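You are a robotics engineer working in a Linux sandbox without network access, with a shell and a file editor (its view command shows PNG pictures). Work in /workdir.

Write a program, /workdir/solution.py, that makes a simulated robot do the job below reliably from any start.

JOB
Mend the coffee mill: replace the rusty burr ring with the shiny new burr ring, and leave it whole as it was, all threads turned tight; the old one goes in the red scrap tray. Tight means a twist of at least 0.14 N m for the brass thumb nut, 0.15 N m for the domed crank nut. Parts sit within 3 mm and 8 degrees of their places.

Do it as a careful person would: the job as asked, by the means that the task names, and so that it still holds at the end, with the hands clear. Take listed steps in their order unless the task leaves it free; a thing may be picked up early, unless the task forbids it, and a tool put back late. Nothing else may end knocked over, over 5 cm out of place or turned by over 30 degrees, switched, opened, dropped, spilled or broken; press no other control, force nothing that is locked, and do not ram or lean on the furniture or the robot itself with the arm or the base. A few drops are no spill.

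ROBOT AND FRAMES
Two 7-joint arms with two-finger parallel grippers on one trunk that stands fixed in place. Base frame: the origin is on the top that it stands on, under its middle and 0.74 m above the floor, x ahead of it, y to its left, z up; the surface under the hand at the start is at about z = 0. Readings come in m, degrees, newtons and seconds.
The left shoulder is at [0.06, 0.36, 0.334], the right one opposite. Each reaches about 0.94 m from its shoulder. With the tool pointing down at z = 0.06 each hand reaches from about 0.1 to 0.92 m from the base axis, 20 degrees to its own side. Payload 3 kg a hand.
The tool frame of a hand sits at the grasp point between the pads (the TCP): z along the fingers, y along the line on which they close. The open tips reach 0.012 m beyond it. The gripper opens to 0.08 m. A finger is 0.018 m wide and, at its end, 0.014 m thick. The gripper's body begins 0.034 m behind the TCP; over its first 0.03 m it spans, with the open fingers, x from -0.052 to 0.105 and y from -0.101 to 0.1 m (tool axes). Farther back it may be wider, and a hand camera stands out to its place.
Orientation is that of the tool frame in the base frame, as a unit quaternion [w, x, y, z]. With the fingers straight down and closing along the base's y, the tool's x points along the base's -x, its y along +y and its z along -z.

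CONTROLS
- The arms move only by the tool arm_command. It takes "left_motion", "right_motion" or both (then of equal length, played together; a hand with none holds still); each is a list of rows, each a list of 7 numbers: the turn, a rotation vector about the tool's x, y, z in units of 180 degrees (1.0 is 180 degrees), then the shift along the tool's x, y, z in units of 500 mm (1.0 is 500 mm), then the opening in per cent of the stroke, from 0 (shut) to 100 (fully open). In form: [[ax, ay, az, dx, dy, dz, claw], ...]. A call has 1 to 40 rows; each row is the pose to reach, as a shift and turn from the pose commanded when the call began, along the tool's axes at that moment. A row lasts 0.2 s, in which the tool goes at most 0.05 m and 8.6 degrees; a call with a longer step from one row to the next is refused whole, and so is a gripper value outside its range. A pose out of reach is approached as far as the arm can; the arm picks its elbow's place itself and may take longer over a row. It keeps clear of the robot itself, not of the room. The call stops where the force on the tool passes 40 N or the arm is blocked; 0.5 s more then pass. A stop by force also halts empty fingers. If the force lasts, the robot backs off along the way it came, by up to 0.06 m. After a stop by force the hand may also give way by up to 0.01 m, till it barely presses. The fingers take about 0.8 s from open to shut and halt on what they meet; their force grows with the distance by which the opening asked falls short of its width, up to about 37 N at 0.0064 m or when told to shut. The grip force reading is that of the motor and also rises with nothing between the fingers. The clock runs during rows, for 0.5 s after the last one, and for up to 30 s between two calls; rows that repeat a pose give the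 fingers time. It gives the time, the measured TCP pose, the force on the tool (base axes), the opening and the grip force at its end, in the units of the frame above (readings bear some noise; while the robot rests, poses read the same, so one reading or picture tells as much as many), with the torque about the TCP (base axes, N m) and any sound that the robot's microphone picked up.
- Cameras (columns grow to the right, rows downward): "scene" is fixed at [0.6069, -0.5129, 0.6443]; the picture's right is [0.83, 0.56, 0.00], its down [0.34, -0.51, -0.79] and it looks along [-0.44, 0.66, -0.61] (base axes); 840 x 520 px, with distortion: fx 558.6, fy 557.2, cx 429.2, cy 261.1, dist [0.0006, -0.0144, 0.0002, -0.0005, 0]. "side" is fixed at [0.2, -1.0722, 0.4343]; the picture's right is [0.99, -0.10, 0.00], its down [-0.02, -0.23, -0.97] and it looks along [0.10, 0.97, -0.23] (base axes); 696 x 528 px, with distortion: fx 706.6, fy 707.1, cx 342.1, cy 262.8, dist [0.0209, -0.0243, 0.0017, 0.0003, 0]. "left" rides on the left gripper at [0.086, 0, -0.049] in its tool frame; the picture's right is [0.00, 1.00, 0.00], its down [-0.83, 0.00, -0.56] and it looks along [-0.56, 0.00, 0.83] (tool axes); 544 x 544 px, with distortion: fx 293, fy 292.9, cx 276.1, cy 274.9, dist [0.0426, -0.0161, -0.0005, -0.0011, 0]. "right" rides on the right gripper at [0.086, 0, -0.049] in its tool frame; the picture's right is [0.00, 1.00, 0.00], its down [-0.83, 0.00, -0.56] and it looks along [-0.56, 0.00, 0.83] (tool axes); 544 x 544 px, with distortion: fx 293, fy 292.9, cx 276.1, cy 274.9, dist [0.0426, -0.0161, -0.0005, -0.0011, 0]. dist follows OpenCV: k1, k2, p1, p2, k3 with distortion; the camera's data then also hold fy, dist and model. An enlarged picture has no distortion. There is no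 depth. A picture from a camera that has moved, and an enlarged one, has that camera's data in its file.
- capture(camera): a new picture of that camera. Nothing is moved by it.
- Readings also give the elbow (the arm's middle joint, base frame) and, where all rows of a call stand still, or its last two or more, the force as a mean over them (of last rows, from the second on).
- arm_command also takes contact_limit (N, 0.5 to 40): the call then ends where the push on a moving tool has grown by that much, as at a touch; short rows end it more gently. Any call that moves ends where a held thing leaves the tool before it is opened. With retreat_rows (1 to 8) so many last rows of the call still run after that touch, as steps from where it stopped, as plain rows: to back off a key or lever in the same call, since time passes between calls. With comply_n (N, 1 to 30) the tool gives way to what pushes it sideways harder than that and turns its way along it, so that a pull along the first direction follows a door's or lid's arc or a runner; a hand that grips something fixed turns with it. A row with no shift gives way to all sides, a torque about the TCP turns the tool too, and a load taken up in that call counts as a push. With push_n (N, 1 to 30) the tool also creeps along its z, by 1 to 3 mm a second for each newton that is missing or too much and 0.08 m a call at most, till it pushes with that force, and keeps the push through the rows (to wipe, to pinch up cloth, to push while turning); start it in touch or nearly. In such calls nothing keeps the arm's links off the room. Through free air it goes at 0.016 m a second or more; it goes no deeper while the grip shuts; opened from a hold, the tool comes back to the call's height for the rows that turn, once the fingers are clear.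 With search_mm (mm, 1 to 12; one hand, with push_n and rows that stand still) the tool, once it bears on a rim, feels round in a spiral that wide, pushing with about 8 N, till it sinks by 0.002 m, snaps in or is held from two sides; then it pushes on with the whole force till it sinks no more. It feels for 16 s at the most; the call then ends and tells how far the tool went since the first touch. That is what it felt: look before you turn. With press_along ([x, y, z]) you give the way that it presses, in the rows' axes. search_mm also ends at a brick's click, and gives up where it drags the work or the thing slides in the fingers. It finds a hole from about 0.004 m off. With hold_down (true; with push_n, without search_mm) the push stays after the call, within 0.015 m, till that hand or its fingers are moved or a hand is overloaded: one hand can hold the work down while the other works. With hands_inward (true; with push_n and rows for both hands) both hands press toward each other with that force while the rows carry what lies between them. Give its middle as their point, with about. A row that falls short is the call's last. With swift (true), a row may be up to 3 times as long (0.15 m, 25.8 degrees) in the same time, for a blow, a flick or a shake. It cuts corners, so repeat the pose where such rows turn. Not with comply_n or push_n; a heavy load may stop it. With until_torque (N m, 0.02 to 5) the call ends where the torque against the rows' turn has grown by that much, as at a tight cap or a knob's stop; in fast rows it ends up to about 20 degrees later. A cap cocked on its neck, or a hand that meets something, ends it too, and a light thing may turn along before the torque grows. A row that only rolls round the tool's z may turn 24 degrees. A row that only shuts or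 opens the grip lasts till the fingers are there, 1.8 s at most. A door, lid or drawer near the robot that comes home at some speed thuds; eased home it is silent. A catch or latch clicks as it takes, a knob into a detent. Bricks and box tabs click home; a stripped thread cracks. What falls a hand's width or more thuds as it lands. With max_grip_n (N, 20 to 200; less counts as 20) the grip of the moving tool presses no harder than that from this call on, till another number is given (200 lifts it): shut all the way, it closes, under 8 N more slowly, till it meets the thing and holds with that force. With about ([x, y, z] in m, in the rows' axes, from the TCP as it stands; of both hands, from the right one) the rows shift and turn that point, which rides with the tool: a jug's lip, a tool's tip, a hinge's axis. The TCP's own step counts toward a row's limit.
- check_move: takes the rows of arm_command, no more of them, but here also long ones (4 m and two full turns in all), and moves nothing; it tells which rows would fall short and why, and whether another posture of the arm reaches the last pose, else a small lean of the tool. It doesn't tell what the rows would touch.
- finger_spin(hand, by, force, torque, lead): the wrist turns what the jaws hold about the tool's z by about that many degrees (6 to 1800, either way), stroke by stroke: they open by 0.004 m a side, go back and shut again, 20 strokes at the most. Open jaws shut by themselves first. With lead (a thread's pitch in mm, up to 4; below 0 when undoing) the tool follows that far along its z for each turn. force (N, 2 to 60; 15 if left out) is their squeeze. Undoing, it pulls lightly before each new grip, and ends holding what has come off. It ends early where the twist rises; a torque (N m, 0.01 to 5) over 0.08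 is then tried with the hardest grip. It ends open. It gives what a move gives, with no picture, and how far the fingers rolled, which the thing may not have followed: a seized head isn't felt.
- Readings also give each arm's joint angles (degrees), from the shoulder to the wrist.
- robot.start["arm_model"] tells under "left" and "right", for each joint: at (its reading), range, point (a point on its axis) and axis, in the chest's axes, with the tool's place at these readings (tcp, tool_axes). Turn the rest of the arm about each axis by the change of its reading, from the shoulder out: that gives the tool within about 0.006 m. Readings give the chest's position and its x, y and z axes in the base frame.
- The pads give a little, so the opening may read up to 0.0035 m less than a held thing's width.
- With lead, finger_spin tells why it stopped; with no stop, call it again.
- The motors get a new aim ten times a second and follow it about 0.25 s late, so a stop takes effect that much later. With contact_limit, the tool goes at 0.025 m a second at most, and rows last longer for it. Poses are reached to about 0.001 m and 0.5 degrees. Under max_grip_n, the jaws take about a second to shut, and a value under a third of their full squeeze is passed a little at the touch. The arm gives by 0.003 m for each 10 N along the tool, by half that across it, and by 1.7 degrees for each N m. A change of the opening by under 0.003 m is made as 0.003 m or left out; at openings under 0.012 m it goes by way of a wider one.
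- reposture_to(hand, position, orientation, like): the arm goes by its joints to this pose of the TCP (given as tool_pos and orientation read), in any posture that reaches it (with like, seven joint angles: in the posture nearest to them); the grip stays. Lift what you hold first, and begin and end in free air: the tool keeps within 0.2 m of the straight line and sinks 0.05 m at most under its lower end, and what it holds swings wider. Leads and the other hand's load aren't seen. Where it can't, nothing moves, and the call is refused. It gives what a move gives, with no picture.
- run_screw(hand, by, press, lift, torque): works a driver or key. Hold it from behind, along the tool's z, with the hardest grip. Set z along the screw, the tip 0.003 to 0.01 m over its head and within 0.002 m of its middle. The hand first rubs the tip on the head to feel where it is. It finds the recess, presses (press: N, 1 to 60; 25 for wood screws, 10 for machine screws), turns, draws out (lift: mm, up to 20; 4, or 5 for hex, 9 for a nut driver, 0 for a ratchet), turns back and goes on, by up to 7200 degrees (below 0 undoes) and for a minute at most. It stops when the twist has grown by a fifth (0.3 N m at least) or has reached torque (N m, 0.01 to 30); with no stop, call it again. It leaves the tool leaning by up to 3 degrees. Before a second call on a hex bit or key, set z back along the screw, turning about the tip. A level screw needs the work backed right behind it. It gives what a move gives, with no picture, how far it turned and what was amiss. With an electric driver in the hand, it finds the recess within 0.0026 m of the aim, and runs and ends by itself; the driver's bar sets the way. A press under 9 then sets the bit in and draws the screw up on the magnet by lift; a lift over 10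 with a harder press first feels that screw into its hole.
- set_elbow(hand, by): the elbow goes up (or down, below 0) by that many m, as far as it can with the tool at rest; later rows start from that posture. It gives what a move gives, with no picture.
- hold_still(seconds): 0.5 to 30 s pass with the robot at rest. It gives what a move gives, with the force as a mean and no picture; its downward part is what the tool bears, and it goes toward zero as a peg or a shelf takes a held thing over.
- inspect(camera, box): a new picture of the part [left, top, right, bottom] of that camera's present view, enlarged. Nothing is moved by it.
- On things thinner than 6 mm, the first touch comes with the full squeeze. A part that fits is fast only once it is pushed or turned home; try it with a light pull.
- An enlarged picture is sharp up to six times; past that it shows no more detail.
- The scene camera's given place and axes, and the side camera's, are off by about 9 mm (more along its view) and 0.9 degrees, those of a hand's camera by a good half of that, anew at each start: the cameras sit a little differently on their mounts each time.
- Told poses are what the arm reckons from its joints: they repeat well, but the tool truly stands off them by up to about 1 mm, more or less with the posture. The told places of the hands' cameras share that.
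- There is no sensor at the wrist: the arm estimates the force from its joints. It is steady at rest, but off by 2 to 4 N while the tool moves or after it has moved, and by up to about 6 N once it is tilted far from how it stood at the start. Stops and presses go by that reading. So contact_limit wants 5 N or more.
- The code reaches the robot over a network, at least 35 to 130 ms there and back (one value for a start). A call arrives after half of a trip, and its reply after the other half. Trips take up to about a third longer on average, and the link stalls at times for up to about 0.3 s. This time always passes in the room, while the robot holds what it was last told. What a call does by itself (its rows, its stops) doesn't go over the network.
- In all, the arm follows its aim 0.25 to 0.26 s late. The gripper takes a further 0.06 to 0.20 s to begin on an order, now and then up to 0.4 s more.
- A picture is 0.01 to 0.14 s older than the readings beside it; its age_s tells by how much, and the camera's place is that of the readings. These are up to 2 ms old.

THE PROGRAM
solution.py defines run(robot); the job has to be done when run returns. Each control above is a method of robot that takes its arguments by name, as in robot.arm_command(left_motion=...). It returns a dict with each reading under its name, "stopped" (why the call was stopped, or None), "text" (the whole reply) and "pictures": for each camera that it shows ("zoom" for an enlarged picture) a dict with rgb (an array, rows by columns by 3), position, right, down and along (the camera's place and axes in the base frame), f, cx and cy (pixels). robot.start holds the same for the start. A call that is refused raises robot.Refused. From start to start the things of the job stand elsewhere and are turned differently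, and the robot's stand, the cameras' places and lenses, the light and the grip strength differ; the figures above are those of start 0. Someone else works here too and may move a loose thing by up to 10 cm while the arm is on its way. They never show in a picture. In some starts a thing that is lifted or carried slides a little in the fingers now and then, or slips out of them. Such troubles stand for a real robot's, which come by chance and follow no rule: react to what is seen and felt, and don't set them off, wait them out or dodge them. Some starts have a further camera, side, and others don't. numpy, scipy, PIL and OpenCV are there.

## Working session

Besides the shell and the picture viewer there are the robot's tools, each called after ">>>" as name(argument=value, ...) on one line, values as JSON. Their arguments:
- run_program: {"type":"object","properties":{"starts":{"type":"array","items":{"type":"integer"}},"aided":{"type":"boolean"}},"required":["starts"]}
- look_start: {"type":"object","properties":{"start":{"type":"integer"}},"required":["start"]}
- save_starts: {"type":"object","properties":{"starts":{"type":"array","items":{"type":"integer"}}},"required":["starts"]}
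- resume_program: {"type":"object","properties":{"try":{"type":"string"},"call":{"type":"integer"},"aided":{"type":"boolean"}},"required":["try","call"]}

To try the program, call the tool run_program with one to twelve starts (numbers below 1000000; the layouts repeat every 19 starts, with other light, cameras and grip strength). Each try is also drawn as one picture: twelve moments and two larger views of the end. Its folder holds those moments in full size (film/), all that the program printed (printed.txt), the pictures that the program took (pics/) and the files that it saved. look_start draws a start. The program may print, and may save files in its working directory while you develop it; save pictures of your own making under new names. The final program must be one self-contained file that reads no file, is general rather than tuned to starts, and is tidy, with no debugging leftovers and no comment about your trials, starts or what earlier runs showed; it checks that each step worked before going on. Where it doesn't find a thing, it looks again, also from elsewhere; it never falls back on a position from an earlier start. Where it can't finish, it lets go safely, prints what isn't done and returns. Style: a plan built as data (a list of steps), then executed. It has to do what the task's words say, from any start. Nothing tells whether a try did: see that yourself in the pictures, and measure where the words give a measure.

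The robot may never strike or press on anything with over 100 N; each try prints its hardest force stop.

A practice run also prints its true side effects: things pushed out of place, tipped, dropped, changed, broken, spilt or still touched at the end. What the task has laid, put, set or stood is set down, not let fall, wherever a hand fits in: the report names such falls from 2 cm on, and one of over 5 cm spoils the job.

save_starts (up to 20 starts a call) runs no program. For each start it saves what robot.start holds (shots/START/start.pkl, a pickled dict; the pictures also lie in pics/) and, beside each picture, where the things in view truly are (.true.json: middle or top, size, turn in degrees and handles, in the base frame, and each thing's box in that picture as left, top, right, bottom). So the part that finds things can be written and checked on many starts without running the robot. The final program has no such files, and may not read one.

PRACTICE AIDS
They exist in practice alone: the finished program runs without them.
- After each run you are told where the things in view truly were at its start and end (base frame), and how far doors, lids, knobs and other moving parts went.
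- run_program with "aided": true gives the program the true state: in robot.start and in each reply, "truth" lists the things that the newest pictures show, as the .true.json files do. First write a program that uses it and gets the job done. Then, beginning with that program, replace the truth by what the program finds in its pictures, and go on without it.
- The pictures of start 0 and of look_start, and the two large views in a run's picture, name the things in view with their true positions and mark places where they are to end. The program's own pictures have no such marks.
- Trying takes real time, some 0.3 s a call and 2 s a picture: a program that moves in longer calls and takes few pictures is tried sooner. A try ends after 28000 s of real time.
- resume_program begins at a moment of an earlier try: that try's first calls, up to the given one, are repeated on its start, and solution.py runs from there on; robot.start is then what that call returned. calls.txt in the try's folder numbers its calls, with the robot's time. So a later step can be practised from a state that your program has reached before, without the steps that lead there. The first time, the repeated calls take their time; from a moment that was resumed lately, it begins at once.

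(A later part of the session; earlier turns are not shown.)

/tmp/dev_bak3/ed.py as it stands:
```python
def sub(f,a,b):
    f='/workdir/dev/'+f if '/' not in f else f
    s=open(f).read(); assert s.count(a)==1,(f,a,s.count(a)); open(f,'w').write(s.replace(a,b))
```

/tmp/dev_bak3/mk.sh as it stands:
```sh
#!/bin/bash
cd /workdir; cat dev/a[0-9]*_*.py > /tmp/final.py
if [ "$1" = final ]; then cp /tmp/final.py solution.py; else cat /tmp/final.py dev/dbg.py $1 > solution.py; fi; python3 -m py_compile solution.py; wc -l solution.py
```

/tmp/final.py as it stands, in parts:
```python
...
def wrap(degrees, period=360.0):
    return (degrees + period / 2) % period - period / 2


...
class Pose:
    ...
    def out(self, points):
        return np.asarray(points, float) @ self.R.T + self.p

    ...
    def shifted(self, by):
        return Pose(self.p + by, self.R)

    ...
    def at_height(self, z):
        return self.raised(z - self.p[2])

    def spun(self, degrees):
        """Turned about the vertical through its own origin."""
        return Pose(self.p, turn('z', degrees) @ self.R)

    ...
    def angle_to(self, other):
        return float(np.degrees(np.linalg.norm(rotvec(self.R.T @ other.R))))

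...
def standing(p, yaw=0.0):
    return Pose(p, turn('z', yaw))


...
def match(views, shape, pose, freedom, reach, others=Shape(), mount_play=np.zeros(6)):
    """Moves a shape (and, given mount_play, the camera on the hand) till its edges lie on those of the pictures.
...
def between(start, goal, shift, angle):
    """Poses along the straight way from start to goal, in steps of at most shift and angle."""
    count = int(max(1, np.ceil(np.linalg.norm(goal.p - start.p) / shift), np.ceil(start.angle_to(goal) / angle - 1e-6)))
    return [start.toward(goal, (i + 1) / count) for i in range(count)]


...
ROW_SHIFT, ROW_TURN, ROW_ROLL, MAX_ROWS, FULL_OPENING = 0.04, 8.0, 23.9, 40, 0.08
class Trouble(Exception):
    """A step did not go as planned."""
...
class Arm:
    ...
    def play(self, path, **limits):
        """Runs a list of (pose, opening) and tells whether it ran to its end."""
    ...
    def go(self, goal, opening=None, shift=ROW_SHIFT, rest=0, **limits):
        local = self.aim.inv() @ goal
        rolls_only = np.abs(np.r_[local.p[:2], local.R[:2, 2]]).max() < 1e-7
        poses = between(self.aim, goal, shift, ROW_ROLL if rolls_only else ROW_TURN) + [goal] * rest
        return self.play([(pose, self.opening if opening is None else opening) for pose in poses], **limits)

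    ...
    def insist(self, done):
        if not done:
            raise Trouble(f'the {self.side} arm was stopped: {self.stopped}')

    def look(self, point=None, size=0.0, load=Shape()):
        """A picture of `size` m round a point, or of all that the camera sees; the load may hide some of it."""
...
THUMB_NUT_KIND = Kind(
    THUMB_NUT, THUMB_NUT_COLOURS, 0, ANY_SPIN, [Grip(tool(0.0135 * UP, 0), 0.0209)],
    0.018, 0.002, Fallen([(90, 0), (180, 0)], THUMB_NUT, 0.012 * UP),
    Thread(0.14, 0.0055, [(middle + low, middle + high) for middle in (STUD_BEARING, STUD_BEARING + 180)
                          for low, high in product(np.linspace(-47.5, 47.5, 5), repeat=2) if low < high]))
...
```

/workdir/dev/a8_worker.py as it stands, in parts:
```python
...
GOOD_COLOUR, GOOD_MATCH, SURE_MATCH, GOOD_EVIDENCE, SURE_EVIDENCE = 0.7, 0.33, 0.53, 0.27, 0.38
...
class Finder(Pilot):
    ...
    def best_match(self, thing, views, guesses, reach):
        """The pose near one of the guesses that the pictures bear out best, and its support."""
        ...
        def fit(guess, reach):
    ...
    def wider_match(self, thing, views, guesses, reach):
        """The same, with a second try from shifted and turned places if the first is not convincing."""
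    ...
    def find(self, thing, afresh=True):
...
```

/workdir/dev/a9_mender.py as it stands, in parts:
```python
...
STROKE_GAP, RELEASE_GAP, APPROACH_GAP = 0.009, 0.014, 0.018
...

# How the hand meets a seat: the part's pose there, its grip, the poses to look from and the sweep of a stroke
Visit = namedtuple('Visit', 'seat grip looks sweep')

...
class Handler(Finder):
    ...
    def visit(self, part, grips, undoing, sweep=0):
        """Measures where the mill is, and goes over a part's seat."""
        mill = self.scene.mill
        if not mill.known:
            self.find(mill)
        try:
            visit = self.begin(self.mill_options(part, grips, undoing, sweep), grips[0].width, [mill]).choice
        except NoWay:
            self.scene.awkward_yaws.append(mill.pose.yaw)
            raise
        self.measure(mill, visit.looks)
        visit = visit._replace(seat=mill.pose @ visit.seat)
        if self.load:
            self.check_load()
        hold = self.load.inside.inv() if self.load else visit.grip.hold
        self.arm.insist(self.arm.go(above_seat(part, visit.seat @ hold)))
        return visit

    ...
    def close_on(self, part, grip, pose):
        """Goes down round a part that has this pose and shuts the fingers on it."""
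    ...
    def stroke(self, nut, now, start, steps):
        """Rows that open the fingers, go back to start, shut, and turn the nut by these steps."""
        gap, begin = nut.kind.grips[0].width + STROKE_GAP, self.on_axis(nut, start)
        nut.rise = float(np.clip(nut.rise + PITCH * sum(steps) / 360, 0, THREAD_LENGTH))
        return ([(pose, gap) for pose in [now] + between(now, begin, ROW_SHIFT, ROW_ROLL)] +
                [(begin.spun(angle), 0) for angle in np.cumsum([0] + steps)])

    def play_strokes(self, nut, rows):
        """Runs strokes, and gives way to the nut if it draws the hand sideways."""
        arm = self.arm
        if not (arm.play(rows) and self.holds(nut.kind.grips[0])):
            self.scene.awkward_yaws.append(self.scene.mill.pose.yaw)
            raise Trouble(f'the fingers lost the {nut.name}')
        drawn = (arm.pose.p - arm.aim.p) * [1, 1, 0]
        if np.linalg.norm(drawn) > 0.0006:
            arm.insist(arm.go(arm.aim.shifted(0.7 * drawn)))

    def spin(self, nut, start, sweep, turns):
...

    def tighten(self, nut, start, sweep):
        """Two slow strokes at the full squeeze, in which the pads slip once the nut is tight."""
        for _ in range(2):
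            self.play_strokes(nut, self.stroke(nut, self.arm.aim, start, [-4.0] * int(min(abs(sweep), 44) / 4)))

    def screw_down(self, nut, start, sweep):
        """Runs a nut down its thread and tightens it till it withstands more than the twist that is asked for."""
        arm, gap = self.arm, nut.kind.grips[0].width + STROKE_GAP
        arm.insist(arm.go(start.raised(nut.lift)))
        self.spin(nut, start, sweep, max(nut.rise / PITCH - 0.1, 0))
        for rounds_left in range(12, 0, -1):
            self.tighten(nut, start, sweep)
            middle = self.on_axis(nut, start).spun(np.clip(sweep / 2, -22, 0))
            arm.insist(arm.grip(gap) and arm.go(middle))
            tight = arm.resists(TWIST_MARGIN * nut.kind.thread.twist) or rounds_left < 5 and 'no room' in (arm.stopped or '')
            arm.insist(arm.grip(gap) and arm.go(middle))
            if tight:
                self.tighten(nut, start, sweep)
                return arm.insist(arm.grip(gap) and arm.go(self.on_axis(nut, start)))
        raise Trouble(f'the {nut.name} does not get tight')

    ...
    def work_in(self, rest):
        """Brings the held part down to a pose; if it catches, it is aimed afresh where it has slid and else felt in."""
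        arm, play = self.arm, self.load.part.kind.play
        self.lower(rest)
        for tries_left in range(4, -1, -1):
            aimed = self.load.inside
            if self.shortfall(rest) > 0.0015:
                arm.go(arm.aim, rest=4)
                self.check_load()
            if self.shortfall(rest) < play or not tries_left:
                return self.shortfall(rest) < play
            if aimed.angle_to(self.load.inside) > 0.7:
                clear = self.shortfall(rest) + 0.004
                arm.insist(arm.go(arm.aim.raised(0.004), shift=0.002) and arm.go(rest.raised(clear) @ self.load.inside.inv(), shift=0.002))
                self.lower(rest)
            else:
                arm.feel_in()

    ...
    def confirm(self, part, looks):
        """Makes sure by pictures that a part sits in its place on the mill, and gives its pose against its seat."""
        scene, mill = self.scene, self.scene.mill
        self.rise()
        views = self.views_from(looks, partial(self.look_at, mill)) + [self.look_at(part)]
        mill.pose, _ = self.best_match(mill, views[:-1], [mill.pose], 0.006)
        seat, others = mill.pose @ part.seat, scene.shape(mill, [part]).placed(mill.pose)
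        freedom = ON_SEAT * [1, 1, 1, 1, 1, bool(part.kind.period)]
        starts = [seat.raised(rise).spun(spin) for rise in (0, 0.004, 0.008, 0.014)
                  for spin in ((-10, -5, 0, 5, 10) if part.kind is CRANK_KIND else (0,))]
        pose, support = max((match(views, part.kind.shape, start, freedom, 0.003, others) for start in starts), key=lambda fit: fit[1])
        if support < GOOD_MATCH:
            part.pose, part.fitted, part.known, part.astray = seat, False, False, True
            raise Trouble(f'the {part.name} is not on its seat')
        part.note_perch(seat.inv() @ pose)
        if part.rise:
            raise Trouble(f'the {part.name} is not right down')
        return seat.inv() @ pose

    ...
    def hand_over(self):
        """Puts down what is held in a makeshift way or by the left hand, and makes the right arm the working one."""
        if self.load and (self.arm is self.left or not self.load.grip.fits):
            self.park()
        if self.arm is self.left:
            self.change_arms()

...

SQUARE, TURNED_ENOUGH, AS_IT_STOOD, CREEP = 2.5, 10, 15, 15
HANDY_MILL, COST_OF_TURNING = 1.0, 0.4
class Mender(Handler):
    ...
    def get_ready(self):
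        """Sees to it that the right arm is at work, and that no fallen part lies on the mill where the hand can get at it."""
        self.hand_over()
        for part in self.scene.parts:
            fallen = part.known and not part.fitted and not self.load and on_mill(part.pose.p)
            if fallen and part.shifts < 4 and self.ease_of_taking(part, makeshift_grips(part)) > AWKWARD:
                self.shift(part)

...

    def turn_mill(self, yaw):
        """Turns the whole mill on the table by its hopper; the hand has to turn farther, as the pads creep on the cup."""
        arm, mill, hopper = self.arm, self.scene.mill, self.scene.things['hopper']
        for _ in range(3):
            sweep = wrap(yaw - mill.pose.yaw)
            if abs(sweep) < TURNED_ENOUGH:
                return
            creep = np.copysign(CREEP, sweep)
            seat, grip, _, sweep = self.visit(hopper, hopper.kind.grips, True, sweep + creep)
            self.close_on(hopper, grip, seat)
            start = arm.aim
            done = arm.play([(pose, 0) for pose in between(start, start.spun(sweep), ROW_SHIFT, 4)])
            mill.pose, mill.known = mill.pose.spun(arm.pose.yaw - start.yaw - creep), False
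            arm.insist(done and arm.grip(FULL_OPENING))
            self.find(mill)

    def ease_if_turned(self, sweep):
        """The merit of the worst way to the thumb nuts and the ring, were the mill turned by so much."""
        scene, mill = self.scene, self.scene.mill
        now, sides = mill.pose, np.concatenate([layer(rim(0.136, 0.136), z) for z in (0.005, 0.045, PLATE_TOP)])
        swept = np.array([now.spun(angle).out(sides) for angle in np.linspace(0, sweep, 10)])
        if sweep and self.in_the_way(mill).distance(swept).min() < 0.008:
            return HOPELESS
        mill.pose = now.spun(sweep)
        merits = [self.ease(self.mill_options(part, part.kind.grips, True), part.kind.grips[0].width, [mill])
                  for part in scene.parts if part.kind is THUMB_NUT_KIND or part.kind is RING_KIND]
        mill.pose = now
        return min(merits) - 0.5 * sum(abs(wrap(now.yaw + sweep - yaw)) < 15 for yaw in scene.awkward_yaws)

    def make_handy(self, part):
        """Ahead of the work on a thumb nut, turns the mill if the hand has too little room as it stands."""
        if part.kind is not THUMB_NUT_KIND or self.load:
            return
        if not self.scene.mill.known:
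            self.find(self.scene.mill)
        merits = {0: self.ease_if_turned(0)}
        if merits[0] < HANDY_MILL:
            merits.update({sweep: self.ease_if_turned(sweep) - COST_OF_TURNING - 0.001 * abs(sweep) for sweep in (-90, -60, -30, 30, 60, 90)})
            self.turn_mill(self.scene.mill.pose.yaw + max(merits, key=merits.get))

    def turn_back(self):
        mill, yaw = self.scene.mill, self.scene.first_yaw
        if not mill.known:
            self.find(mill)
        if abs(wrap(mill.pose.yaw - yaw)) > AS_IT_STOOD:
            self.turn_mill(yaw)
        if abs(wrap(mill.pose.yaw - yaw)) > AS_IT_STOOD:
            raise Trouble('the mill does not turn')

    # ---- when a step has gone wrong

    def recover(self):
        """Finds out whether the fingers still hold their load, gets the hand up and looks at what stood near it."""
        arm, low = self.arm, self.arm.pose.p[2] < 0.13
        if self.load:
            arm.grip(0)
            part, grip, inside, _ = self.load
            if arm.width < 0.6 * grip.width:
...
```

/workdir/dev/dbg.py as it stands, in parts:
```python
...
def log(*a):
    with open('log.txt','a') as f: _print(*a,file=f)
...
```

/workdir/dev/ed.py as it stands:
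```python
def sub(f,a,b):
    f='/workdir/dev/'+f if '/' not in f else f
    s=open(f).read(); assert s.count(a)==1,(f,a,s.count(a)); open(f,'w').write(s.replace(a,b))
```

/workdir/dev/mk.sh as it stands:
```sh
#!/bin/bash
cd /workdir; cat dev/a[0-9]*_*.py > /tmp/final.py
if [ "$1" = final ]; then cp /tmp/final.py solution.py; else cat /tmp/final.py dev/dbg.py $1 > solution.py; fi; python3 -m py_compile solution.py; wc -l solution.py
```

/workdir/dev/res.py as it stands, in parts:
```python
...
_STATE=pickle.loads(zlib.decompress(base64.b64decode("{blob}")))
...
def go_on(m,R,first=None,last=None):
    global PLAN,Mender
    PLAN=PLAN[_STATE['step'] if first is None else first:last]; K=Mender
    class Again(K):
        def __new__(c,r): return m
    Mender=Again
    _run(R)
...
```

View /tmp/m.png

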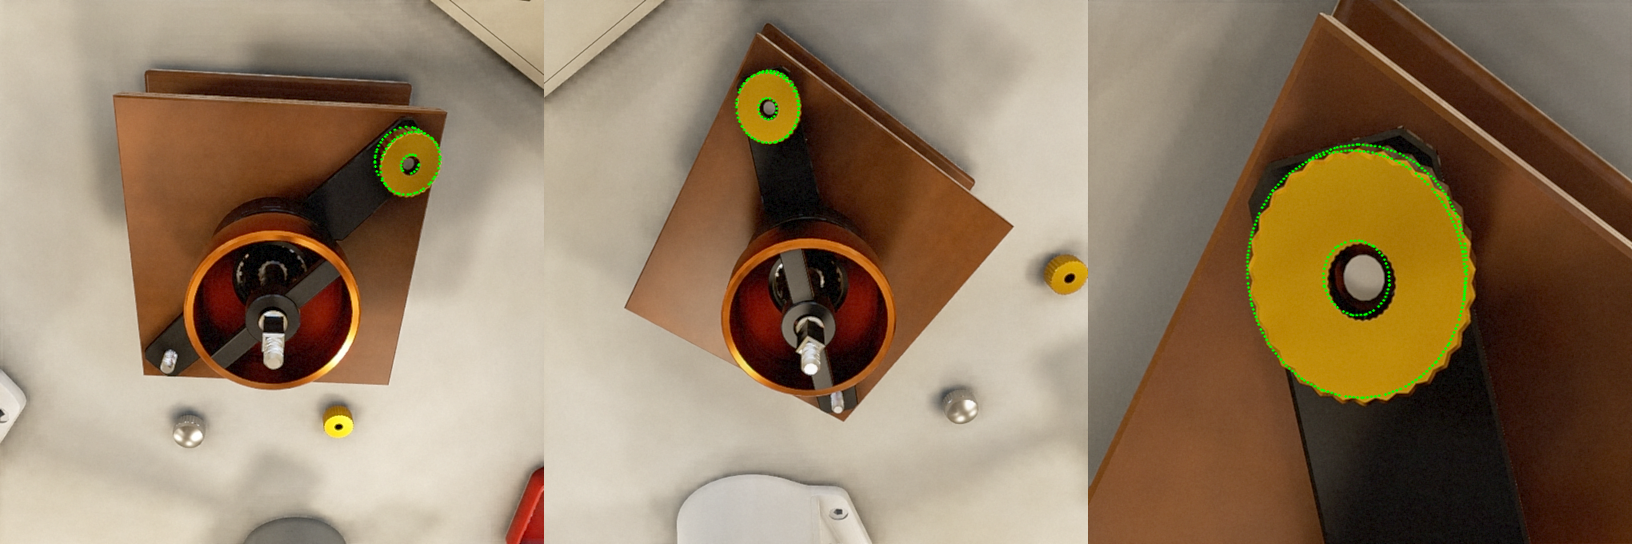

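```bash
cd /workdir; sed -n 646,772p runs/047_start71/log.txt | sed -E 's/ (new|hopper|rusty|tray|leaf|crank|dome)\[\(\[[^]]*\][^]]*\]//g; s/; the commanded.*//; s/stopped in row ([0-9]+) \(right hand\): the force on the tool changed.*/STOP\1/' | grep -v "^ *T$" | cut -c1-190 | awk 'NR<8 || NR>16'
```

```text
        T thumb[([0.235, 0.003, 0.103], 40.0, 0), ([0.171, 0.025, 0.255], -143.0, 0)]
  =best_match coffee mill (0.1709,0.0257,0.0000|-65.5,0.0) ([434, 436], 0.65) was (0.1710,0.0255,0.0000|-65.5,0.0)
        T thumb[([0.235, 0.003, 0.103], 40.0, 0), ([0.171, 0.025, 0.255], -142.0, 0)]
  =check_load  second thumb nut  inside [ 0.   0.  -0.5][ 0.  0. -0.] seen [ 0.   0.3 -1.9][-0.   0.4 -0.5] ([437], 0.86)
    #438 t920.4 Rarm3 p[0.1068, 0.0494, 0.1999] F[-0.5, -1.1, -0.4] Tz-0.22 w0.021 g36.5 J[67, -11, 17, 153, 5, 38, -127]  
        T thumb[([0.235, 0.003, 0.103], 40.0, 0), ([0.106, 0.049, 0.195], -142.0, 0)]
    #439 t921.7 Rarm4 p[0.1071, 0.0491, 0.1261] F[-0.1, 0.1, -1.1] Tz-0.03 w0.021 g35.9 J[65, 1, 18, 154, -1, 25, -123]  
    #444 t949.5 Rarm35 p[0.1069, 0.0488, 0.1137] F[0.1, -0.9, -0.2] Tz-0.17 w0.0213 g35.5 J[52, 4, 30, 154, -6, 22, -72]  
        T thumb[([0.235, 0.003, 0.103], 40.0, 0), ([0.107, 0.049, 0.108], 99.0, 0)]
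    #445 t961.5 Rarm35 p[0.107, 0.0488, 0.1143] F[-0.6, -0.6, 0.0] Tz-0.18 w0.0213 g36.3 J[47, 4, 35, 154, -6, 23, -71]  
        T thumb[([0.235, 0.003, 0.103], 40.0, 0), ([0.107, 0.049, 0.107], -142.0, 0)]
    #446 t973.5 Rarm35 p[0.1071, 0.0483, 0.1144] F[1.4, -4.1, 0.0] Tz-0.11 w0.021 g35.9 J[49, 4, 33, 154, -6, 23, -72]  
        T box[([0.17, 0.026, 0.087], -65.0, 0)] thumb[([0.234, 0.003, 0.103], 41.0, 0), ([0.106, 0.049, 0.106], -22.0, 0)]
    #447 t974.2 Rarm1 p[0.1071, 0.0483, 0.1144] F[-0.5, -0.7, -0.9] Tz-0.12 w0.021 g36.8 J[49, 4, 34, 154, -6, 23, -72]  
    #448 t986.2 Rarm35 p[0.1073, 0.0479, 0.114] F[-0.5, -3.8, 0.9] Tz-0.27 w0.021 g36.0 J[51, 4, 31, 154, -5, 23, -72]  
        T box[([0.17, 0.025, 0.087], -65.0, 0)] thumb[([0.234, 0.003, 0.103], 41.0, 0), ([0.106, 0.048, 0.106], 97.0, 0)]
    #449 t986.9 Rarm1 p[0.1073, 0.0479, 0.114] F[-0.6, -3.8, 0.9] Tz-0.26 w0.021 g35.9 J[51, 4, 31, 154, -5, 23, -72]  
    #450 t998.5 Rarm35 p[0.1068, 0.0474, 0.1134] F[-3.3, -0.8, -0.7] Tz-0.17 w0.021 g36.2 J[47, 4, 35, 154, -7, 22, -71]  
        T box[([0.17, 0.025, 0.087], -64.0, 0)] thumb[([0.234, 0.003, 0.103], 41.0, 0), ([0.106, 0.048, 0.105], -144.0, 0)]
    #451 t1000.0 Rarm1 p[0.1068, 0.0474, 0.1134] F[-0.9, 1.2, -0.8] Tz-0.18 w0.021 g35.7 J[47, 4, 36, 154, -7, 22, -71]  
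        T thumb[([0.234, 0.003, 0.103], 41.0, 0), ([0.106, 0.048, 0.105], -143.0, 0)]
    #452 t1011.9 Rarm35 p[0.1071, 0.0466, 0.1143] F[0.0, -2.9, -0.7] Tz-0.14 w0.021 g35.8 J[50, 4, 33, 155, -5, 22, -72]  
        T thumb[([0.234, 0.003, 0.103], 41.0, 0), ([0.106, 0.047, 0.104], -24.0, 0)]
    #453 t1012.7 Rarm1 p[0.1071, 0.0465, 0.1143] F[-1.4, -0.3, -0.7] Tz-0.16 w0.021 g35.8 J[50, 4, 33, 155, -5, 22, -72]  
    #454 t1025.0 Rarm35 p[0.1072, 0.0449, 0.1146] F[1.5, -5.5, 0.1] Tz-0.16 w0.021 g36.1 J[45, 4, 37, 155, -6, 22, -72]  
        T box[([0.17, 0.024, 0.087], -64.0, 0)] thumb[([0.234, 0.002, 0.103], 42.0, 0), ([0.105, 0.046, 0.104], 93.0, 0)]
    #455 t1026.6 Rarm1 p[0.1072, 0.0449, 0.1146] F[-0.4, -0.9, -1.4] Tz-0.15 w0.021 g35.8 J[45, 4, 37, 155, -6, 22, -72]  
        T thumb[([0.234, 0.002, 0.103], 42.0, 0), ([0.105, 0.046, 0.104], 94.0, 0)]
    #456 t1038.1 Rarm35 p[0.1075, 0.0436, 0.1138] F[1.0, -5.9, 1.9] Tz-0.22 w0.0206 g36.0 J[42, 4, 40, 155, -6, 22, -71]  
        T box[([0.169, 0.023, 0.087], -63.0, 0)] thumb[([0.234, 0.002, 0.103], 42.0, 0), ([0.105, 0.045, 0.103], -150.0, 0)]
    #457 t1038.9 Rarm1 p[0.1075, 0.0436, 0.1138] F[0.7, -3.3, 0.9] Tz-0.15 w0.0206 g36.0 J[42, 4, 40, 155, -6, 22, -71]  
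    #458 t1043.2 Rarm15 p[0.1076, 0.043, 0.1135] F[-1.6, -6.9, 2.1] Tz-0.02 w0.021 g36.0 J[42, 4, 40, 155, -6, 23, -76]  
        T thumb[([0.233, 0.002, 0.103], 42.0, 0), ([0.104, 0.044, 0.103], -169.0, 0)]
    #459 t1044.0 Rarm1 p[0.1076, 0.043, 0.1135] F[-0.6, 1.2, -0.2] Tz-0.13 w0.021 g35.6 J[42, 4, 40, 155, -6, 22, -76]  
    #460 t1048.3 Rarm15 p[0.1075, 0.0425, 0.1139] F[1.1, -4.8, 0.4] Tz0.08 w0.021 g36.1 J[41, 4, 41, 155, -6, 22, -76]  
        T box[([0.168, 0.023, 0.087], -63.0, 0)] thumb[([0.233, 0.001, 0.103], 42.0, 0), ([0.104, 0.044, 0.103], -170.0, 0)]
    #461 t1049.1 Rarm1 p[0.1074, 0.0425, 0.1139] F[0.0, 0.2, -0.6] Tz-0.12 w0.021 g36.2 J[41, 4, 41, 155, -6, 22, -75]  
    #462 t1050.5 Rarm1 p[0.1074, 0.0425, 0.1138] F[-0.5, -1.0, -0.6] Tz-0.17 w0.0301 g0.0 J[41, 4, 41, 155, -6, 22, -75]  
    #463 t1051.3 Rarm1 p[0.1075, 0.0426, 0.1137] F[0.0, -0.3, 0.7] Tz-0.14 w0.0301 g0.1 J[39, 4, 43, 155, -7, 22, -97]  
    #464 t1073.3 Rfin0 p[0.1076, 0.0426, 0.1135] F[-1.2, 0.5, -0.9] Tz-0.17 w0.0336 g0.1 J[-2, 21, 77, 152, -45, 30, -61] the twist at the wrist rose to the torque asked for fingers rolled: 
        T box[([0.168, 0.022, 0.087], -63.0, 0)] thumb[([0.232, 0.001, 0.103], 43.0, 0), ([0.103, 0.043, 0.103], -169.0, 0)]
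  =resists  0.182 True
    #465 t1074.5 Rarm1 p[0.1076, 0.0426, 0.1135] F[-1.2, 0.4, -0.8] Tz-0.16 w0.0297 g0.0 J[-2, 21, 77, 152, -45, 30, -61]  
    #466 t1075.5 Rarm2 p[0.1077, 0.0424, 0.1143] F[-0.5, -0.7, -0.1] Tz-0.16 w0.0297 g0.2 J[-3, 23, 78, 152, -47, 32, -69]  
    #467 t1079.7 Rarm14 p[0.1087, 0.042, 0.1131] F[2.5, -0.6, 0.0] Tz-0.03 w0.0206 g35.9 J[-1, 19, 76, 153, -41, 29, -51]  
        T box[([0.166, 0.022, 0.087], -64.0, 0)] thumb[([0.23, 0.0, 0.103], 42.0, 0), ([0.101, 0.044, 0.103], -172.0, 0)]
    #468 t1080.5 Rarm1 p[0.1085, 0.0417, 0.1131] F[-0.5, 0.2, 0.2] Tz-0.04 w0.0206 g36.0 J[-1, 19, 77, 153, -41, 29, -51]  
        T box[([0.165, 0.022, 0.087], -64.0, 0)]
    #469 t1085.2 Rarm15 p[0.1115, 0.0409, 0.1137] F[0.6, -1.0, -0.2] Tz-0.12 w0.0 g28.0 J[-2, 20, 77, 153, -42, 30, -55] stopped in row 15 (right hand): the held thing left the tool
        T box[([0.156, 0.022, 0.087], -64.0, 0)] thumb[([0.221, 0.0, 0.103], 42.0, 0), ([0.092, 0.044, 0.103], -172.0, 0)]
PRINT screw on the second thumb nut: the fingers lost the second thumb nut
  recover  
    #470 t1086.8 Rarm5 p[0.1118, 0.041, 0.1335] F[0.3, -1.0, -1.2] Tz-0.17 w0.0 g28.1 J[-12, 20, 88, 153, -40, 33, -56]  
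    #471 t1087.7 Rarm2 p[0.1117, 0.0406, 0.1996] F[0.0, -0.7, -0.7] Tz-0.15 w0.0 g27.6 J[-31, 30, 110, 152, -40, 47, -55]  
    #472 t1088.8 Rarm3 p[0.1703, 0.0255, 0.2597] F[0.0, -1.1, -0.1] Tz-0.17 w0.0 g28.1 J[-43, 41, 118, 148, -41, 61, -62]  
  find coffee mill 
  travel  merit 1.97 to (0.2300,0.0361,0.4600|-170.0,158.0) end (0.2300,0.0361,0.4600|-170.0,158.0) q[ 59. -15.  -0. 115.  16.  95.  48.]
    #473 t1089.9 Rarm2 p[0.1708, 0.0258, 0.3197] F[-0.9, -1.3, -0.4] Tz-0.16 w0.0 g27.8 J[-45, 44, 126, 144, -37, 70, -63]  
    #474 t1094.4 Rrep0 p[0.282, -0.0252, 0.4603] F[-0.1, -0.2, -1.0] Tz-0.18 w0.0 g27.6 J[57, -18, -7, 117, 12, 97, 41]  
    #475 t1095.6 Rarm3 p[0.2298, 0.0364, 0.4592] F[0.2, -0.8, -1.0] Tz-0.04 w0.0 g27.3 J[60, -14, -1, 115, 16, 95, 48]  
    #477 t1097.0 Rarm1 p[0.23, 0.0363, 0.4602] F[-0.2, 0.2, -1.1] Tz0.01 w0.0801 g0.1 J[60, -14, -1, 115, 16, 95, 48]  
  =best_match coffee mill (0.1722,0.0280,0.0000|-63.7,0.0) ([478], 0.23) was (0.1709,0.0257,0.0000|-65.5,0.0)
  =best_match coffee mill (0.1591,0.0215,0.0000|-63.7,0.0) ([478], 0.35) was (0.1709,0.0257,0.0000|-65.5,0.0)
STEP refit second thumb nut call 478 t1097.0
  =ease_if_turned  0 0.36
  =ease_if_turned  -90 -9.00
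  =ease_if_turned  -60 -9.00
  =ease_if_turned  -30 1.70
  =ease_if_turned  30 -9.00
  =ease_if_turned  60 -9.00
  =ease_if_turned  90 -9.00
  turn_mill  
  travel  merit 2.00 to (0.1591,0.0215,0.2600|-93.7,180.0) end (0.1591,0.0215,0.2600|161.3,180.0) q[ 76. -21.  -0. 152.  -0.  49. -11.]
    #479 t1103.2 Rrep0 p[0.1587, 0.0215, 0.2595] F[-0.5, -0.7, 0.0] Tz-0.09 w0.0801 g0.0 J[73, -21, 3, 152, 1, 48, -12]  
    #480 t1104.0 Rarm1 p[0.1589, 0.0215, 0.2597] F[-0.4, -0.7, -0.1] Tz-0.09 w0.0801 g0.0 J[73, -21, 3, 152, 1, 48, -12]  
    #482 t1105.0 Rarm2 p[0.1589, 0.0215, 0.2596] F[-0.4, -0.6, -0.1] Tz-0.1 w0.0801 g0.1 J[73, -21, 3, 152, 1, 48, -12]  
    #484 t1106.4 Rarm4 p[0.1592, 0.0214, 0.2598] F[-0.2, -1.0, -0.2] Tz-0.06 w0.0801 g0.1 J[64, -22, 11, 152, 5, 49, 45]  
  =best_match coffee mill (0.1561,0.0208,0.0000|-63.8,0.0) ([483, 485], 0.77) was (0.1591,0.0215,0.0000|-63.7,0.0)
    #486 t1107.8 Rarm1 p[0.1557, 0.0203, 0.2437] F[-0.2, -1.2, -0.3] Tz-0.14 w0.0801 g0.0 J[64, -20, 12, 154, 5, 46, 46]  
    #487 t1108.6 Rarm1 p[0.1558, 0.0204, 0.2441] F[-0.2, -1.2, -0.4] Tz-0.14 w0.0801 g0.2 J[64, -20, 12, 154, 6, 46, 46]  
    #488 t1109.3 Rarm1 p[0.1562, 0.021, 0.2045] F[-1.0, -0.9, 0.1] Tz-0.08 w0.0801 g0.0 J[64, -15, 13, 156, 5, 39, 46]  
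    #489 t1112.5 Rarm13 p[0.1561, 0.0206, 0.1446] F[-0.1, -1.8, -1.3] Tz-0.15 w0.0801 g0.1 J[62, -5, 14, 158, 2, 27, 48]  
    #490 t1114.2 Rarm1 p[0.1556, 0.0217, 0.1449] F[-3.0, 2.7, -1.1] Tz-0.2 w0.0616 g35.8 J[62, -5, 14, 158, 2, 27, 48]  
        T thumb[([0.221, 0.0, 0.103], 42.0, 0), ([0.092, 0.043, 0.103], -172.0, 0)]
    #491 t1117.1 Rarm12 p[0.156, 0.0213, 0.1453] F[1.1, -3.2, 1.6] Tz0.55 w0.0619 g36.2 J[58, -5, 18, 158, 4, 27, 91]  
        T box[([0.157, 0.021, 0.087], -105.0, 0)] thumb[([0.192, -0.038, 0.103], 1.0, 0), ([0.123, 0.079, 0.103], 147.0, 0)]
    #492 t1118.0 Rarm1 p[0.156, 0.0212, 0.1452] F[0.7, -1.1, -1.2] Tz-0.13 w0.0801 g0.1 J[58, -5, 18, 158, 4, 27, 92]  
  find coffee mill 
  travel  merit 1.97 to (0.2152,0.0312,0.4600|-170.0,158.0) end (0.2152,0.0312,0.4600|-170.0,158.0) q[ 61. -17.  -1. 117.  17.  94.  49.]
    #493 t1119.2 Rarm3 p[0.1559, 0.0209, 0.2439] F[-1.2, -0.6, -1.4] Tz-0.24 w0.0801 g0.0 J[62, -20, 14, 154, 7, 46, 89]  
    #494 t1120.0 Rarm1 p[0.1558, 0.0208, 0.2601] F[-0.7, -1.4, -1.1] Tz-0.22 w0.0801 g0.1 J[62, -22, 14, 153, 7, 49, 89]  
    #495 t1121.8 Rrep0 p[0.2158, 0.031, 0.4601] F[-0.2, -1.0, -0.4] Tz-0.09 w0.0801 g0.1 J[61, -17, -1, 117, 17, 94, 49]  
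    #496 t1122.6 Rarm1 p[0.2157, 0.031, 0.4599] F[-0.4, -0.5, -0.6] Tz-0.08 w0.0801 g0.0 J[61, -17, -1, 117, 17, 94, 49]  
    #498 t1123.4 Rarm1 p[0.2157, 0.031, 0.4599] F[-0.4, -0.5, -0.5] Tz-0.1 w0.0801 g0.0 J[61, -17, -1, 117, 17, 94, 49]  
  =best_match coffee mill (0.1572,0.0185,0.0000|-93.8,0.0) ([499], 0.39) was (0.1561,0.0208,0.0000|-92.6,0.0)
  =best_match coffee mill (0.1565,0.0183,0.0000|-105.1,0.0) ([499], 0.78) was (0.1561,0.0208,0.0000|-92.6,0.0)
  travel  merit 1.99 to (0.1565,0.0183,0.2600|-150.1,180.0) end (0.1565,0.0183,0.2600|176.3,180.0) q[ 75. -22.   1. 153.   0.  49.  46.]
    #500 t1128.7 Rrep0 p[0.1568, 0.0184, 0.2598] F[-0.1, -0.1, -0.2] Tz-0.1 w0.0801 g0.0 J[75, -22, 0, 153, 0, 49, 46]  
    #501 t1129.5 Rarm1 p[0.1568, 0.0183, 0.2597] F[-0.3, -0.4, 0.0] Tz-0.1 w0.0801 g0.0 J[75, -22, 0, 153, 0, 49, 46]  
    #503 t1130.5 Rarm2 p[0.1568, 0.0183, 0.2597] F[-0.3, -0.4, 0.0] Tz-0.1 w0.0801 g0.1 J[75, -22, 0, 153, 0, 49, 46]  
    #505 t1131.9 Rarm4 p[0.157, 0.0183, 0.2595] F[-1.2, -0.5, 0.0] Tz-0.18 w0.0801 g0.1 J[64, -22, 12, 153, 6, 49, 101]  
  =best_match coffee mill (0.1573,0.0197,0.0000|-105.1,0.0) ([504, 506], 0.73) was (0.1565,0.0183,0.0000|-105.1,0.0)
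    #507 t1133.3 Rarm1 p[0.1573, 0.0199, 0.2443] F[-0.9, 0.0, 0.5] Tz-0.07 w0.0801 g0.0 J[64, -20, 12, 154, 6, 46, 101]  
    #508 t1134.1 Rarm1 p[0.1573, 0.0199, 0.2441] F[-0.9, 0.1, 0.4] Tz-0.07 w0.0801 g0.1 J[64, -20, 12, 154, 6, 46, 101]  
    #509 t1134.8 Rarm1 p[0.1573, 0.0187, 0.2056] F[-1.6, -1.5, 0.4] Tz-0.11 w0.0801 g0.0 J[63, -15, 13, 156, 5, 39, 102]  
    #510 t1138.0 Rarm13 p[0.1575, 0.0199, 0.1451] F[-0.2, -1.8, 0.1] Tz-0.13 w0.0801 g0.0 J[61, -5, 15, 158, 3, 27, 104]  
    #511 t1139.7 Rarm1 p[0.1577, 0.0206, 0.1451] F[3.4, 0.3, 0.1] Tz-0.24 w0.0637 g36.6 J[61, -5, 15, 158, 3, 27, 104]  
    #512 t1141.7 Rarm7 p[0.1577, 0.0181, 0.1454] F[1.0, -2.1, 0.2] Tz-0.19 w0.0619 g29.4 J[62, -5, 14, 158, 3, 28, 80] stopped in row 7 (right hand): the force on the tool passed its limit a
        T box[([0.157, 0.018, 0.087], -98.0, 0)] thumb[([0.198, -0.036, 0.103], 8.0, 0), ([0.115, 0.072, 0.103], 154.0, 0)]
PRINT screw on the second thumb nut: the right arm was stopped: stopped in row 7 (right hand): the force on the tool passed its limit at 40 N (the readings are from after the stop)
  recover  
    #513 t1142.7 Rarm1 p[0.1577, 0.0189, 0.1444] F[0.5, -0.5, -0.5] Tz-0.12 w0.0707 g0.1 J[62, -5, 14, 158, 2, 27, 81]  
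    #514 t1144.2 Rarm5 p[0.1576, 0.0187, 0.1651] F[-0.5, -1.7, -0.2] Tz-0.28 w0.0707 g0.2 J[63, -9, 14, 158, 4, 31, 80]  
    #515 t1145.2 Rarm2 p[0.157, 0.0185, 0.2433] F[-0.1, -1.0, -1.4] Tz-0.15 w0.0707 g0.1 J[63, -20, 13, 154, 6, 46, 78]  
    #516 t1145.9 Rarm1 p[0.1572, 0.0186, 0.2595] F[-0.4, 0.1, -0.9] Tz-0.12 w0.0707 g0.1 J[63, -22, 13, 153, 6, 49, 78]  
STEP refit second thumb nut call 516 t1145.9
```

```bash
cd /workdir; cat > /tmp/e4.py <<'EOF'
exec(open('/workdir/dev/ed.py').read())
sub('a9_mender.py','''"""Brings the held part down to a pose; if it catches, it is aimed afresh where it has slid and else felt in."""''','''"""Brings the held part down to a pose; if it catches, it is felt in, or aimed afresh where it has turned in the fingers."""''')
sub('a9_mender.py','''            if aimed.angle_to(self.load.inside) > 0.7:
''','''            if abs(wrap((arm.pose @ aimed).yaw - (arm.pose @ self.load.inside).yaw)) > 0.7 and not self.load.part.kind.thread:
''')
sub('a9_mender.py','''        mill.pose, _ = self.best_match(mill, views[:-1], [mill.pose], 0.006)
''','''        mill.pose, _ = self.wider_match(mill, views[:-1], [mill.pose], 0.006)
''')
sub('a9_mender.py','''        pose, support = max((match(views, part.kind.shape, start, freedom, 0.003, others) for start in starts), key=lambda fit: fit[1])
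''','''        pose, support = max((match(views, part.kind.shape, start, freedom, 0.003, others) for start in starts),
                            key=lambda fit: fit[1] - 15 * min(abs(fit[0].p[2] - seat.p[2]), 0.006))
''')
sub('a9_mender.py','''        """Runs strokes, and gives way to the nut if it draws the hand sideways."""''','''        """Runs strokes, then looks at the nut and brings the hand's axis back onto it if it has wandered between the pads."""''')
sub('a9_mender.py','''        drawn = (arm.pose.p - arm.aim.p) * [1, 1, 0]
        if np.linalg.norm(drawn) > 0.0006:
            arm.insist(arm.go(arm.aim.shifted(0.7 * drawn)))
''','''        believed = standing(arm.pose.p, arm.pose.yaw).at_height(nut.seat.p[2] + nut.rise)
        view = arm.look(believed.out(nut.middle), 0.06)
        pose, support = max((match([view], nut.kind.shape, believed.shifted(along * believed.R[:, 0]), BETWEEN_PADS, 0.003)
                             for along in (-0.004, 0, 0.004)), key=lambda fit: fit[1])
        off = (pose.p - arm.aim.p) * [1, 1, 0]
        log('  =centre',((pose.p-believed.p)@believed.R*1000).round(1),(off*1000).round(1),round(support,2))
        if support > SURE_MATCH and np.linalg.norm(off) > 0.0018:
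            arm.insist(arm.grip(arm.width + STROKE_GAP) and arm.go(arm.aim.shifted(0.8 * off)) and arm.grip(0))
''')
sub('a9_mender.py','''
# How the hand meets a seat''','''BETWEEN_PADS = np.array([0.003, 0.0005, 0.0015, 0, 0, 0])

# How the hand meets a seat''')
sub('a9_mender.py','''    def tighten(self, nut, start, sweep):
        """Two slow strokes at the full squeeze, in which the pads slip once the nut is tight."""
        for _ in range(2):
            self.play_strokes(nut, self.stroke(nut, self.arm.aim, start, [-4.0] * int(min(abs(sweep), 44) / 4)))
''','''    def tighten(self, nut, start, sweep):
        """A slow stroke at the full squeeze, in which the pads slip once the nut is tight."""
        self.play_strokes(nut, self.stroke(nut, self.arm.aim, start, [-4.0] * int(min(abs(sweep), 44) / 4)))
''')
sub('a9_mender.py','''            self.tighten(nut, start, sweep)
            middle =''','''            for _ in range(1 + (rounds_left < 12)):
                self.tighten(nut, start, sweep)
            middle =''')
sub('a9_mender.py','''                self.tighten(nut, start, sweep)
                return arm.insist''','''                self.tighten(nut, start, 20)
                return arm.insist''')
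s=open('/workdir/dev/a9_mender.py').read()
a=s.index('    def turn_mill(self'); b=s.index('    def ease_if_turned')
s=s[:a]+'''    def turn_mill(self, sweep):
        """Turns the whole mill on the table by its hopper; the hand has to turn farther, as the pads creep on the cup."""
        arm, mill, hopper, creep = self.arm, self.scene.mill, self.scene.things['hopper'], np.copysign(CREEP, sweep)
        seat, grip, _, sweep = self.visit(hopper, hopper.kind.grips, True, sweep + creep)
        self.close_on(hopper, grip, seat)
        start = arm.aim
        done = arm.play([(pose, 0) for pose in between(start, start.spun(sweep), ROW_SHIFT, 4)])
        mill.pose, mill.known = mill.pose.spun(arm.pose.yaw - start.yaw - creep), False
        arm.insist(done and arm.grip(FULL_OPENING))
        self.find(mill)

'''+s[b:]
a=s.index('    def make_handy(self'); b=s.index('    # ---- when a step has gone wrong')
s=s[:a]+'''    def make_handy(self, part):
        """Ahead of the work on a thumb nut, turns the mill if the hand has too little room as it stands."""
        for _ in range(3 if part.kind is THUMB_NUT_KIND and not self.load else 0):
            merits = {0: self.ease_if_turned(0)}
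            if merits[0] < HANDY_MILL:
                merits.update({sweep: self.ease_if_turned(sweep) - COST_OF_TURNING - 0.001 * abs(sweep)
                               for sweep in range(-90, 91, 15) if sweep})
            sweep = max(merits, key=merits.get)
            if not sweep:
                return
            self.turn_mill(sweep)

    def turn_back(self):
        for _ in range(4):
            sweep = wrap(self.scene.first_yaw - self.scene.mill.pose.yaw)
            if abs(sweep) < AS_IT_STOOD:
                return
            self.turn_mill(sweep)
        raise Trouble('the mill does not turn')

'''+s[b:]
open('/workdir/dev/a9_mender.py','w').write(s)
sub('a9_mender.py',"SQUARE, TURNED_ENOUGH, AS_IT_STOOD, CREEP = 2.5, 10, 15, 15","SQUARE, AS_IT_STOOD, CREEP = 2.5, 15, 10")
sub('a9_mender.py','''        """Sees to it that the right arm is at work, and that no fallen part lies on the mill where the hand can get at it."""
        self.hand_over()
''','''        """Sees to it that the right arm is at work, that the mill's place is known and that no fallen part lies on it."""
        self.hand_over()
        if self.scene.first_yaw is not None and not self.scene.mill.known:
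            self.find(self.scene.mill)
''')
sub('a9_mender.py','''        mill = self.scene.mill
        if not mill.known:
            self.find(mill)
        try:''','''        mill = self.scene.mill
        try:''')
EOF
python3 /tmp/e4.py; cat > /tmp/x.py <<'EOF'
def main(m,R):
    go_on(m,R,None,_STATE['step']+1)
EOF
python3 dev/res.py 047_start71 413 /tmp/x.py
```

```text
2038 solution.py
```

>>> resume_program(try="047_start71", call=413, aided=true)

```text
start 71: the program ran to its end; ended at 1070 s after 72 calls; force stops 0; side effects: none; picture: runs/048_start71/film.png
truly, at the start (base frame, m): coffee mill box middle [0.171, 0.028, 0.087], turned -64.0 degrees; grounds drawer middle [0.157, 0.021, 0.031], turned -64.0 degrees; shiny new burr ring middle [0.031, -0.101, 0.011], turned -47.0 degrees; copper hopper middle [0.171, 0.028, 0.118], turned -19.0 degrees; mill crank middle [0.189, -0.009, 0.166], turned -64.0 degrees; brass thumb nut middle [0.235, 0.006, 0.103], turned -64.0 degrees; brass thumb nut middle [0.106, 0.05, 0.103], turned -64.0 degrees; domed crank nut middle [0.171, 0.028, 0.171], turned -64.0 degrees; rusty burr ring middle [0.171, 0.028, 0.093], turned -64.0 degrees; scrap top [0.394, 0.112, 0.004], turned 4.0 degrees; leaflet middle [0.62, 0.058, 0.133], turned -85.0 degrees; red scrap tray middle [0.394, 0.112, 0.011], turned 4.0 degrees
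truly, at the end (base frame, m): coffee mill box middle [0.168, 0.025, 0.087], turned -65.0 degrees; grounds drawer middle [0.153, 0.019, 0.031], turned -65.0 degrees; shiny new burr ring middle [0.168, 0.025, 0.093], turned -63.0 degrees; copper hopper middle [0.168, 0.025, 0.118], turned -20.0 degrees; mill crank middle [0.461, -0.295, 0.019], turned -120.0 degrees; brass thumb nut middle [0.232, 0.002, 0.103], turned 41.0 degrees; brass thumb nut middle [0.104, 0.048, 0.103], turned -170.0 degrees; domed crank nut middle [0.424, -0.008, 0.01], turned -158.0 degrees; rusty burr ring middle [0.394, 0.109, 0.015], turned 90.0 degrees; scrap top [0.394, 0.112, 0.004], turned 4.0 degrees; red scrap tray middle [0.394, 0.112, 0.011], turned 4.0 degrees
The mill is mended.
```

```bash
cd /workdir; cat > dev/nut.sh <<'EOF'
sed -n '/screw_down/,$p' $1 | sed -E 's/ (new|hopper|rusty|tray|leaf|crank|dome)\[\(\[[^]]*\][^]]*\]//g; s/; the commanded.*//; s/ J\[.*\]  $//; s/thumb\[\(\[[^]]*\][^)]*\), /thumb/' | grep -v "^ *T$" | grep -v "Rarm[123] " | cut -c1-150
EOF
bash dev/nut.sh runs/048_start71/log.txt; python3 dev/res.py 046_start6 485 /tmp/x.py
```

```text
  screw_down second thumb nut 
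    #30 t936.1 Rarm34 p[0.1064, 0.0485, 0.1135] F[-1.4, -0.8, -0.5] Tz-0.18 w0.0213 g36.3
        T thumb([0.106, 0.049, 0.108], -21.0, 0)]
  =centre [ 5.  -0.1 -0.6] [ 5.  -2.3 -0. ] 0.08
    #32 t948.2 Rarm35 p[0.1061, 0.0483, 0.1136] F[-0.9, -0.5, 0.3] Tz-0.16 w0.0213 g35.3
        T thumb([0.106, 0.049, 0.108], 99.0, 0)]
  =centre [ 6.3 -0.1 -1. ] [ 5.9 -2.9 -0. ] 0.1
    #34 t960.2 Rarm35 p[0.1065, 0.048, 0.1135] F[1.0, -3.6, 0.9] Tz-0.25 w0.0213 g35.7
        T box[([0.169, 0.026, 0.087], -65.0, 0)] thumb([0.105, 0.049, 0.107], -142.0, 0)]
  =centre [-5.6  0.2  0.8] [-4.8  1.2 -0. ] 0.1
    #36 t972.2 Rarm35 p[0.1059, 0.0481, 0.1133] F[-1.9, -6.4, -0.1] Tz-0.23 w0.0213 g35.7
        T thumb([0.105, 0.049, 0.106], -22.0, 0)]
  =centre [ 4.4 -0.1 -0.3] [ 3.9 -2.5 -0. ] 0.1
    #38 t984.1 Rarm35 p[0.1059, 0.0481, 0.1135] F[-0.7, -6.5, 1.9] Tz-0.18 w0.021 g35.8
        T thumb([0.105, 0.049, 0.106], 98.0, 0)]
  =centre [-1.2  0.2 -0.6] [-1.3 -0.2 -0. ] 0.1
    #40 t996.6 Rarm35 p[0.1065, 0.0475, 0.1135] F[1.8, -1.7, 1.5] Tz-0.09 w0.021 g36.0
        T box[([0.169, 0.025, 0.087], -65.0, 0)] thumb([0.105, 0.048, 0.105], -144.0, 0)]
        T thumb([0.105, 0.048, 0.105], -143.0, 0)]
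  =centre [-0.7 -0.   0.2] [-0.3 -1.2 -0. ] 0.11
    #42 t1008.3 Rarm35 p[0.1065, 0.0472, 0.1134] F[1.0, -3.1, 0.3] Tz-0.17 w0.021 g36.2
        T thumb([0.105, 0.048, 0.104], -24.0, 0)]
  =centre [ 3.  -0.3  0.1] [ 3.  -3.1 -0. ] 0.11
    #44 t1020.7 Rarm35 p[0.1063, 0.0473, 0.1134] F[0.7, -4.0, -0.6] Tz-0.11 w0.021 g36.1
        T thumb([0.105, 0.048, 0.104], 96.0, 0)]
  =centre [ 3.5  0.1 -0.1] [ 3.5 -2.8 -0. ] 0.11
    #46 t1032.8 Rarm35 p[0.1066, 0.0472, 0.1137] F[3.5, -6.6, -0.8] Tz-0.17 w0.021 g35.7
        T box[([0.168, 0.025, 0.087], -65.0, 0)] thumb([0.104, 0.048, 0.103], -144.0, 0)]
  =centre [ 6.7 -0.3 -0.7] [ 6.6 -4.3 -0. ] 0.18
    #48 t1037.7 Rarm15 p[0.1059, 0.0481, 0.1135] F[-1.5, -6.1, 1.3] Tz0.08 w0.021 g36.1
        T thumb([0.104, 0.049, 0.103], -170.0, 0)]
  =centre [ 5.5  0.1 -0. ] [ 5.1 -2.3 -0. ] 0.12
    #52 t1053.2 Rfin0 p[0.1063, 0.0485, 0.1143] F[-0.3, -1.3, 0.9] Tz-0.13 w0.0336 g0.0 J[36, 5, 46, 154, -10, 23, -85] the twist at the wrist rose to
  =resists  0.182 True
    #55 t1058.1 Rarm8 p[0.1055, 0.0483, 0.1135] F[1.1, -2.3, -0.5] Tz0.0 w0.021 g35.9
        T thumb([0.104, 0.048, 0.103], -170.0, 0)]
  =centre [-2.6 -0.7  0.7] [-3.1 -1.7 -0. ] 0.6
    #66 t1068.4 Rarm4 p[0.1707, 0.0263, 0.2601] F[-1.7, -0.9, -0.6] Tz-0.23 w0.0301 g0.0
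  =best_match coffee mill (0.1677,0.0242,0.0000|-65.1,0.0) ([65, 67], 0.64) was (0.1703,0.0256,0.0000|-65.4,0.0)
  =confirm second thumb nut [-0.2 -0.1  1.5][-0.7 -0.2 -0. ] ([65, 67, 68], 0.82)
PRINT The mill is mended.
END 1070.5 69
2038 solution.py
```

>>> resume_program(try="046_start6", call=485, aided=true)

```text
start 6: the program ran to its end; ended at 1149 s after 71 calls; force stops 0; side effects: none; picture: runs/049_start6/film.png
truly, at the start (base frame, m): coffee mill box middle [0.272, 0.172, 0.087], turned -85.0 degrees; grounds drawer middle [0.256, 0.17, 0.031], turned -85.0 degrees; shiny new burr ring middle [0.055, 0.222, 0.011], turned -87.0 degrees; copper hopper middle [0.272, 0.172, 0.118], turned -40.0 degrees; mill crank middle [0.276, 0.131, 0.166], turned -85.0 degrees; brass thumb nut middle [0.324, 0.128, 0.103], turned -85.0 degrees; brass thumb nut middle [0.22, 0.216, 0.103], turned -85.0 degrees; domed crank nut middle [0.272, 0.172, 0.171], turned -85.0 degrees; scrap top [0.276, -0.087, 0.004], turned -102.0 degrees; leaflet middle [0.596, 0.172, 0.133], turned -93.0 degrees
truly, at the end (base frame, m): coffee mill box middle [0.273, 0.173, 0.087], turned -85.0 degrees; grounds drawer middle [0.259, 0.172, 0.031], turned -85.0 degrees; shiny new burr ring middle [0.273, 0.173, 0.093], turned 95.0 degrees; copper hopper middle [0.274, 0.173, 0.118], turned -40.0 degrees; mill crank middle [0.543, -0.344, 0.019], turned 60.0 degrees; brass thumb nut middle [0.325, 0.129, 0.103], turned -165.0 degrees; brass thumb nut middle [0.221, 0.216, 0.103], turned -143.0 degrees; domed crank nut middle [0.387, -0.008, 0.01], turned -178.0 degrees; rusty burr ring middle [0.276, -0.087, 0.015], turned -180.0 degrees;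 scrap top [0.276, -0.087, 0.004], turned -102.0 degrees; leaflet middle [0.596, 0.172, 0.133], turned -93.0 degrees; red scrap tray middle [0.276, -0.087, 0.011], turned -102.0 degrees
The mill is mended.
```

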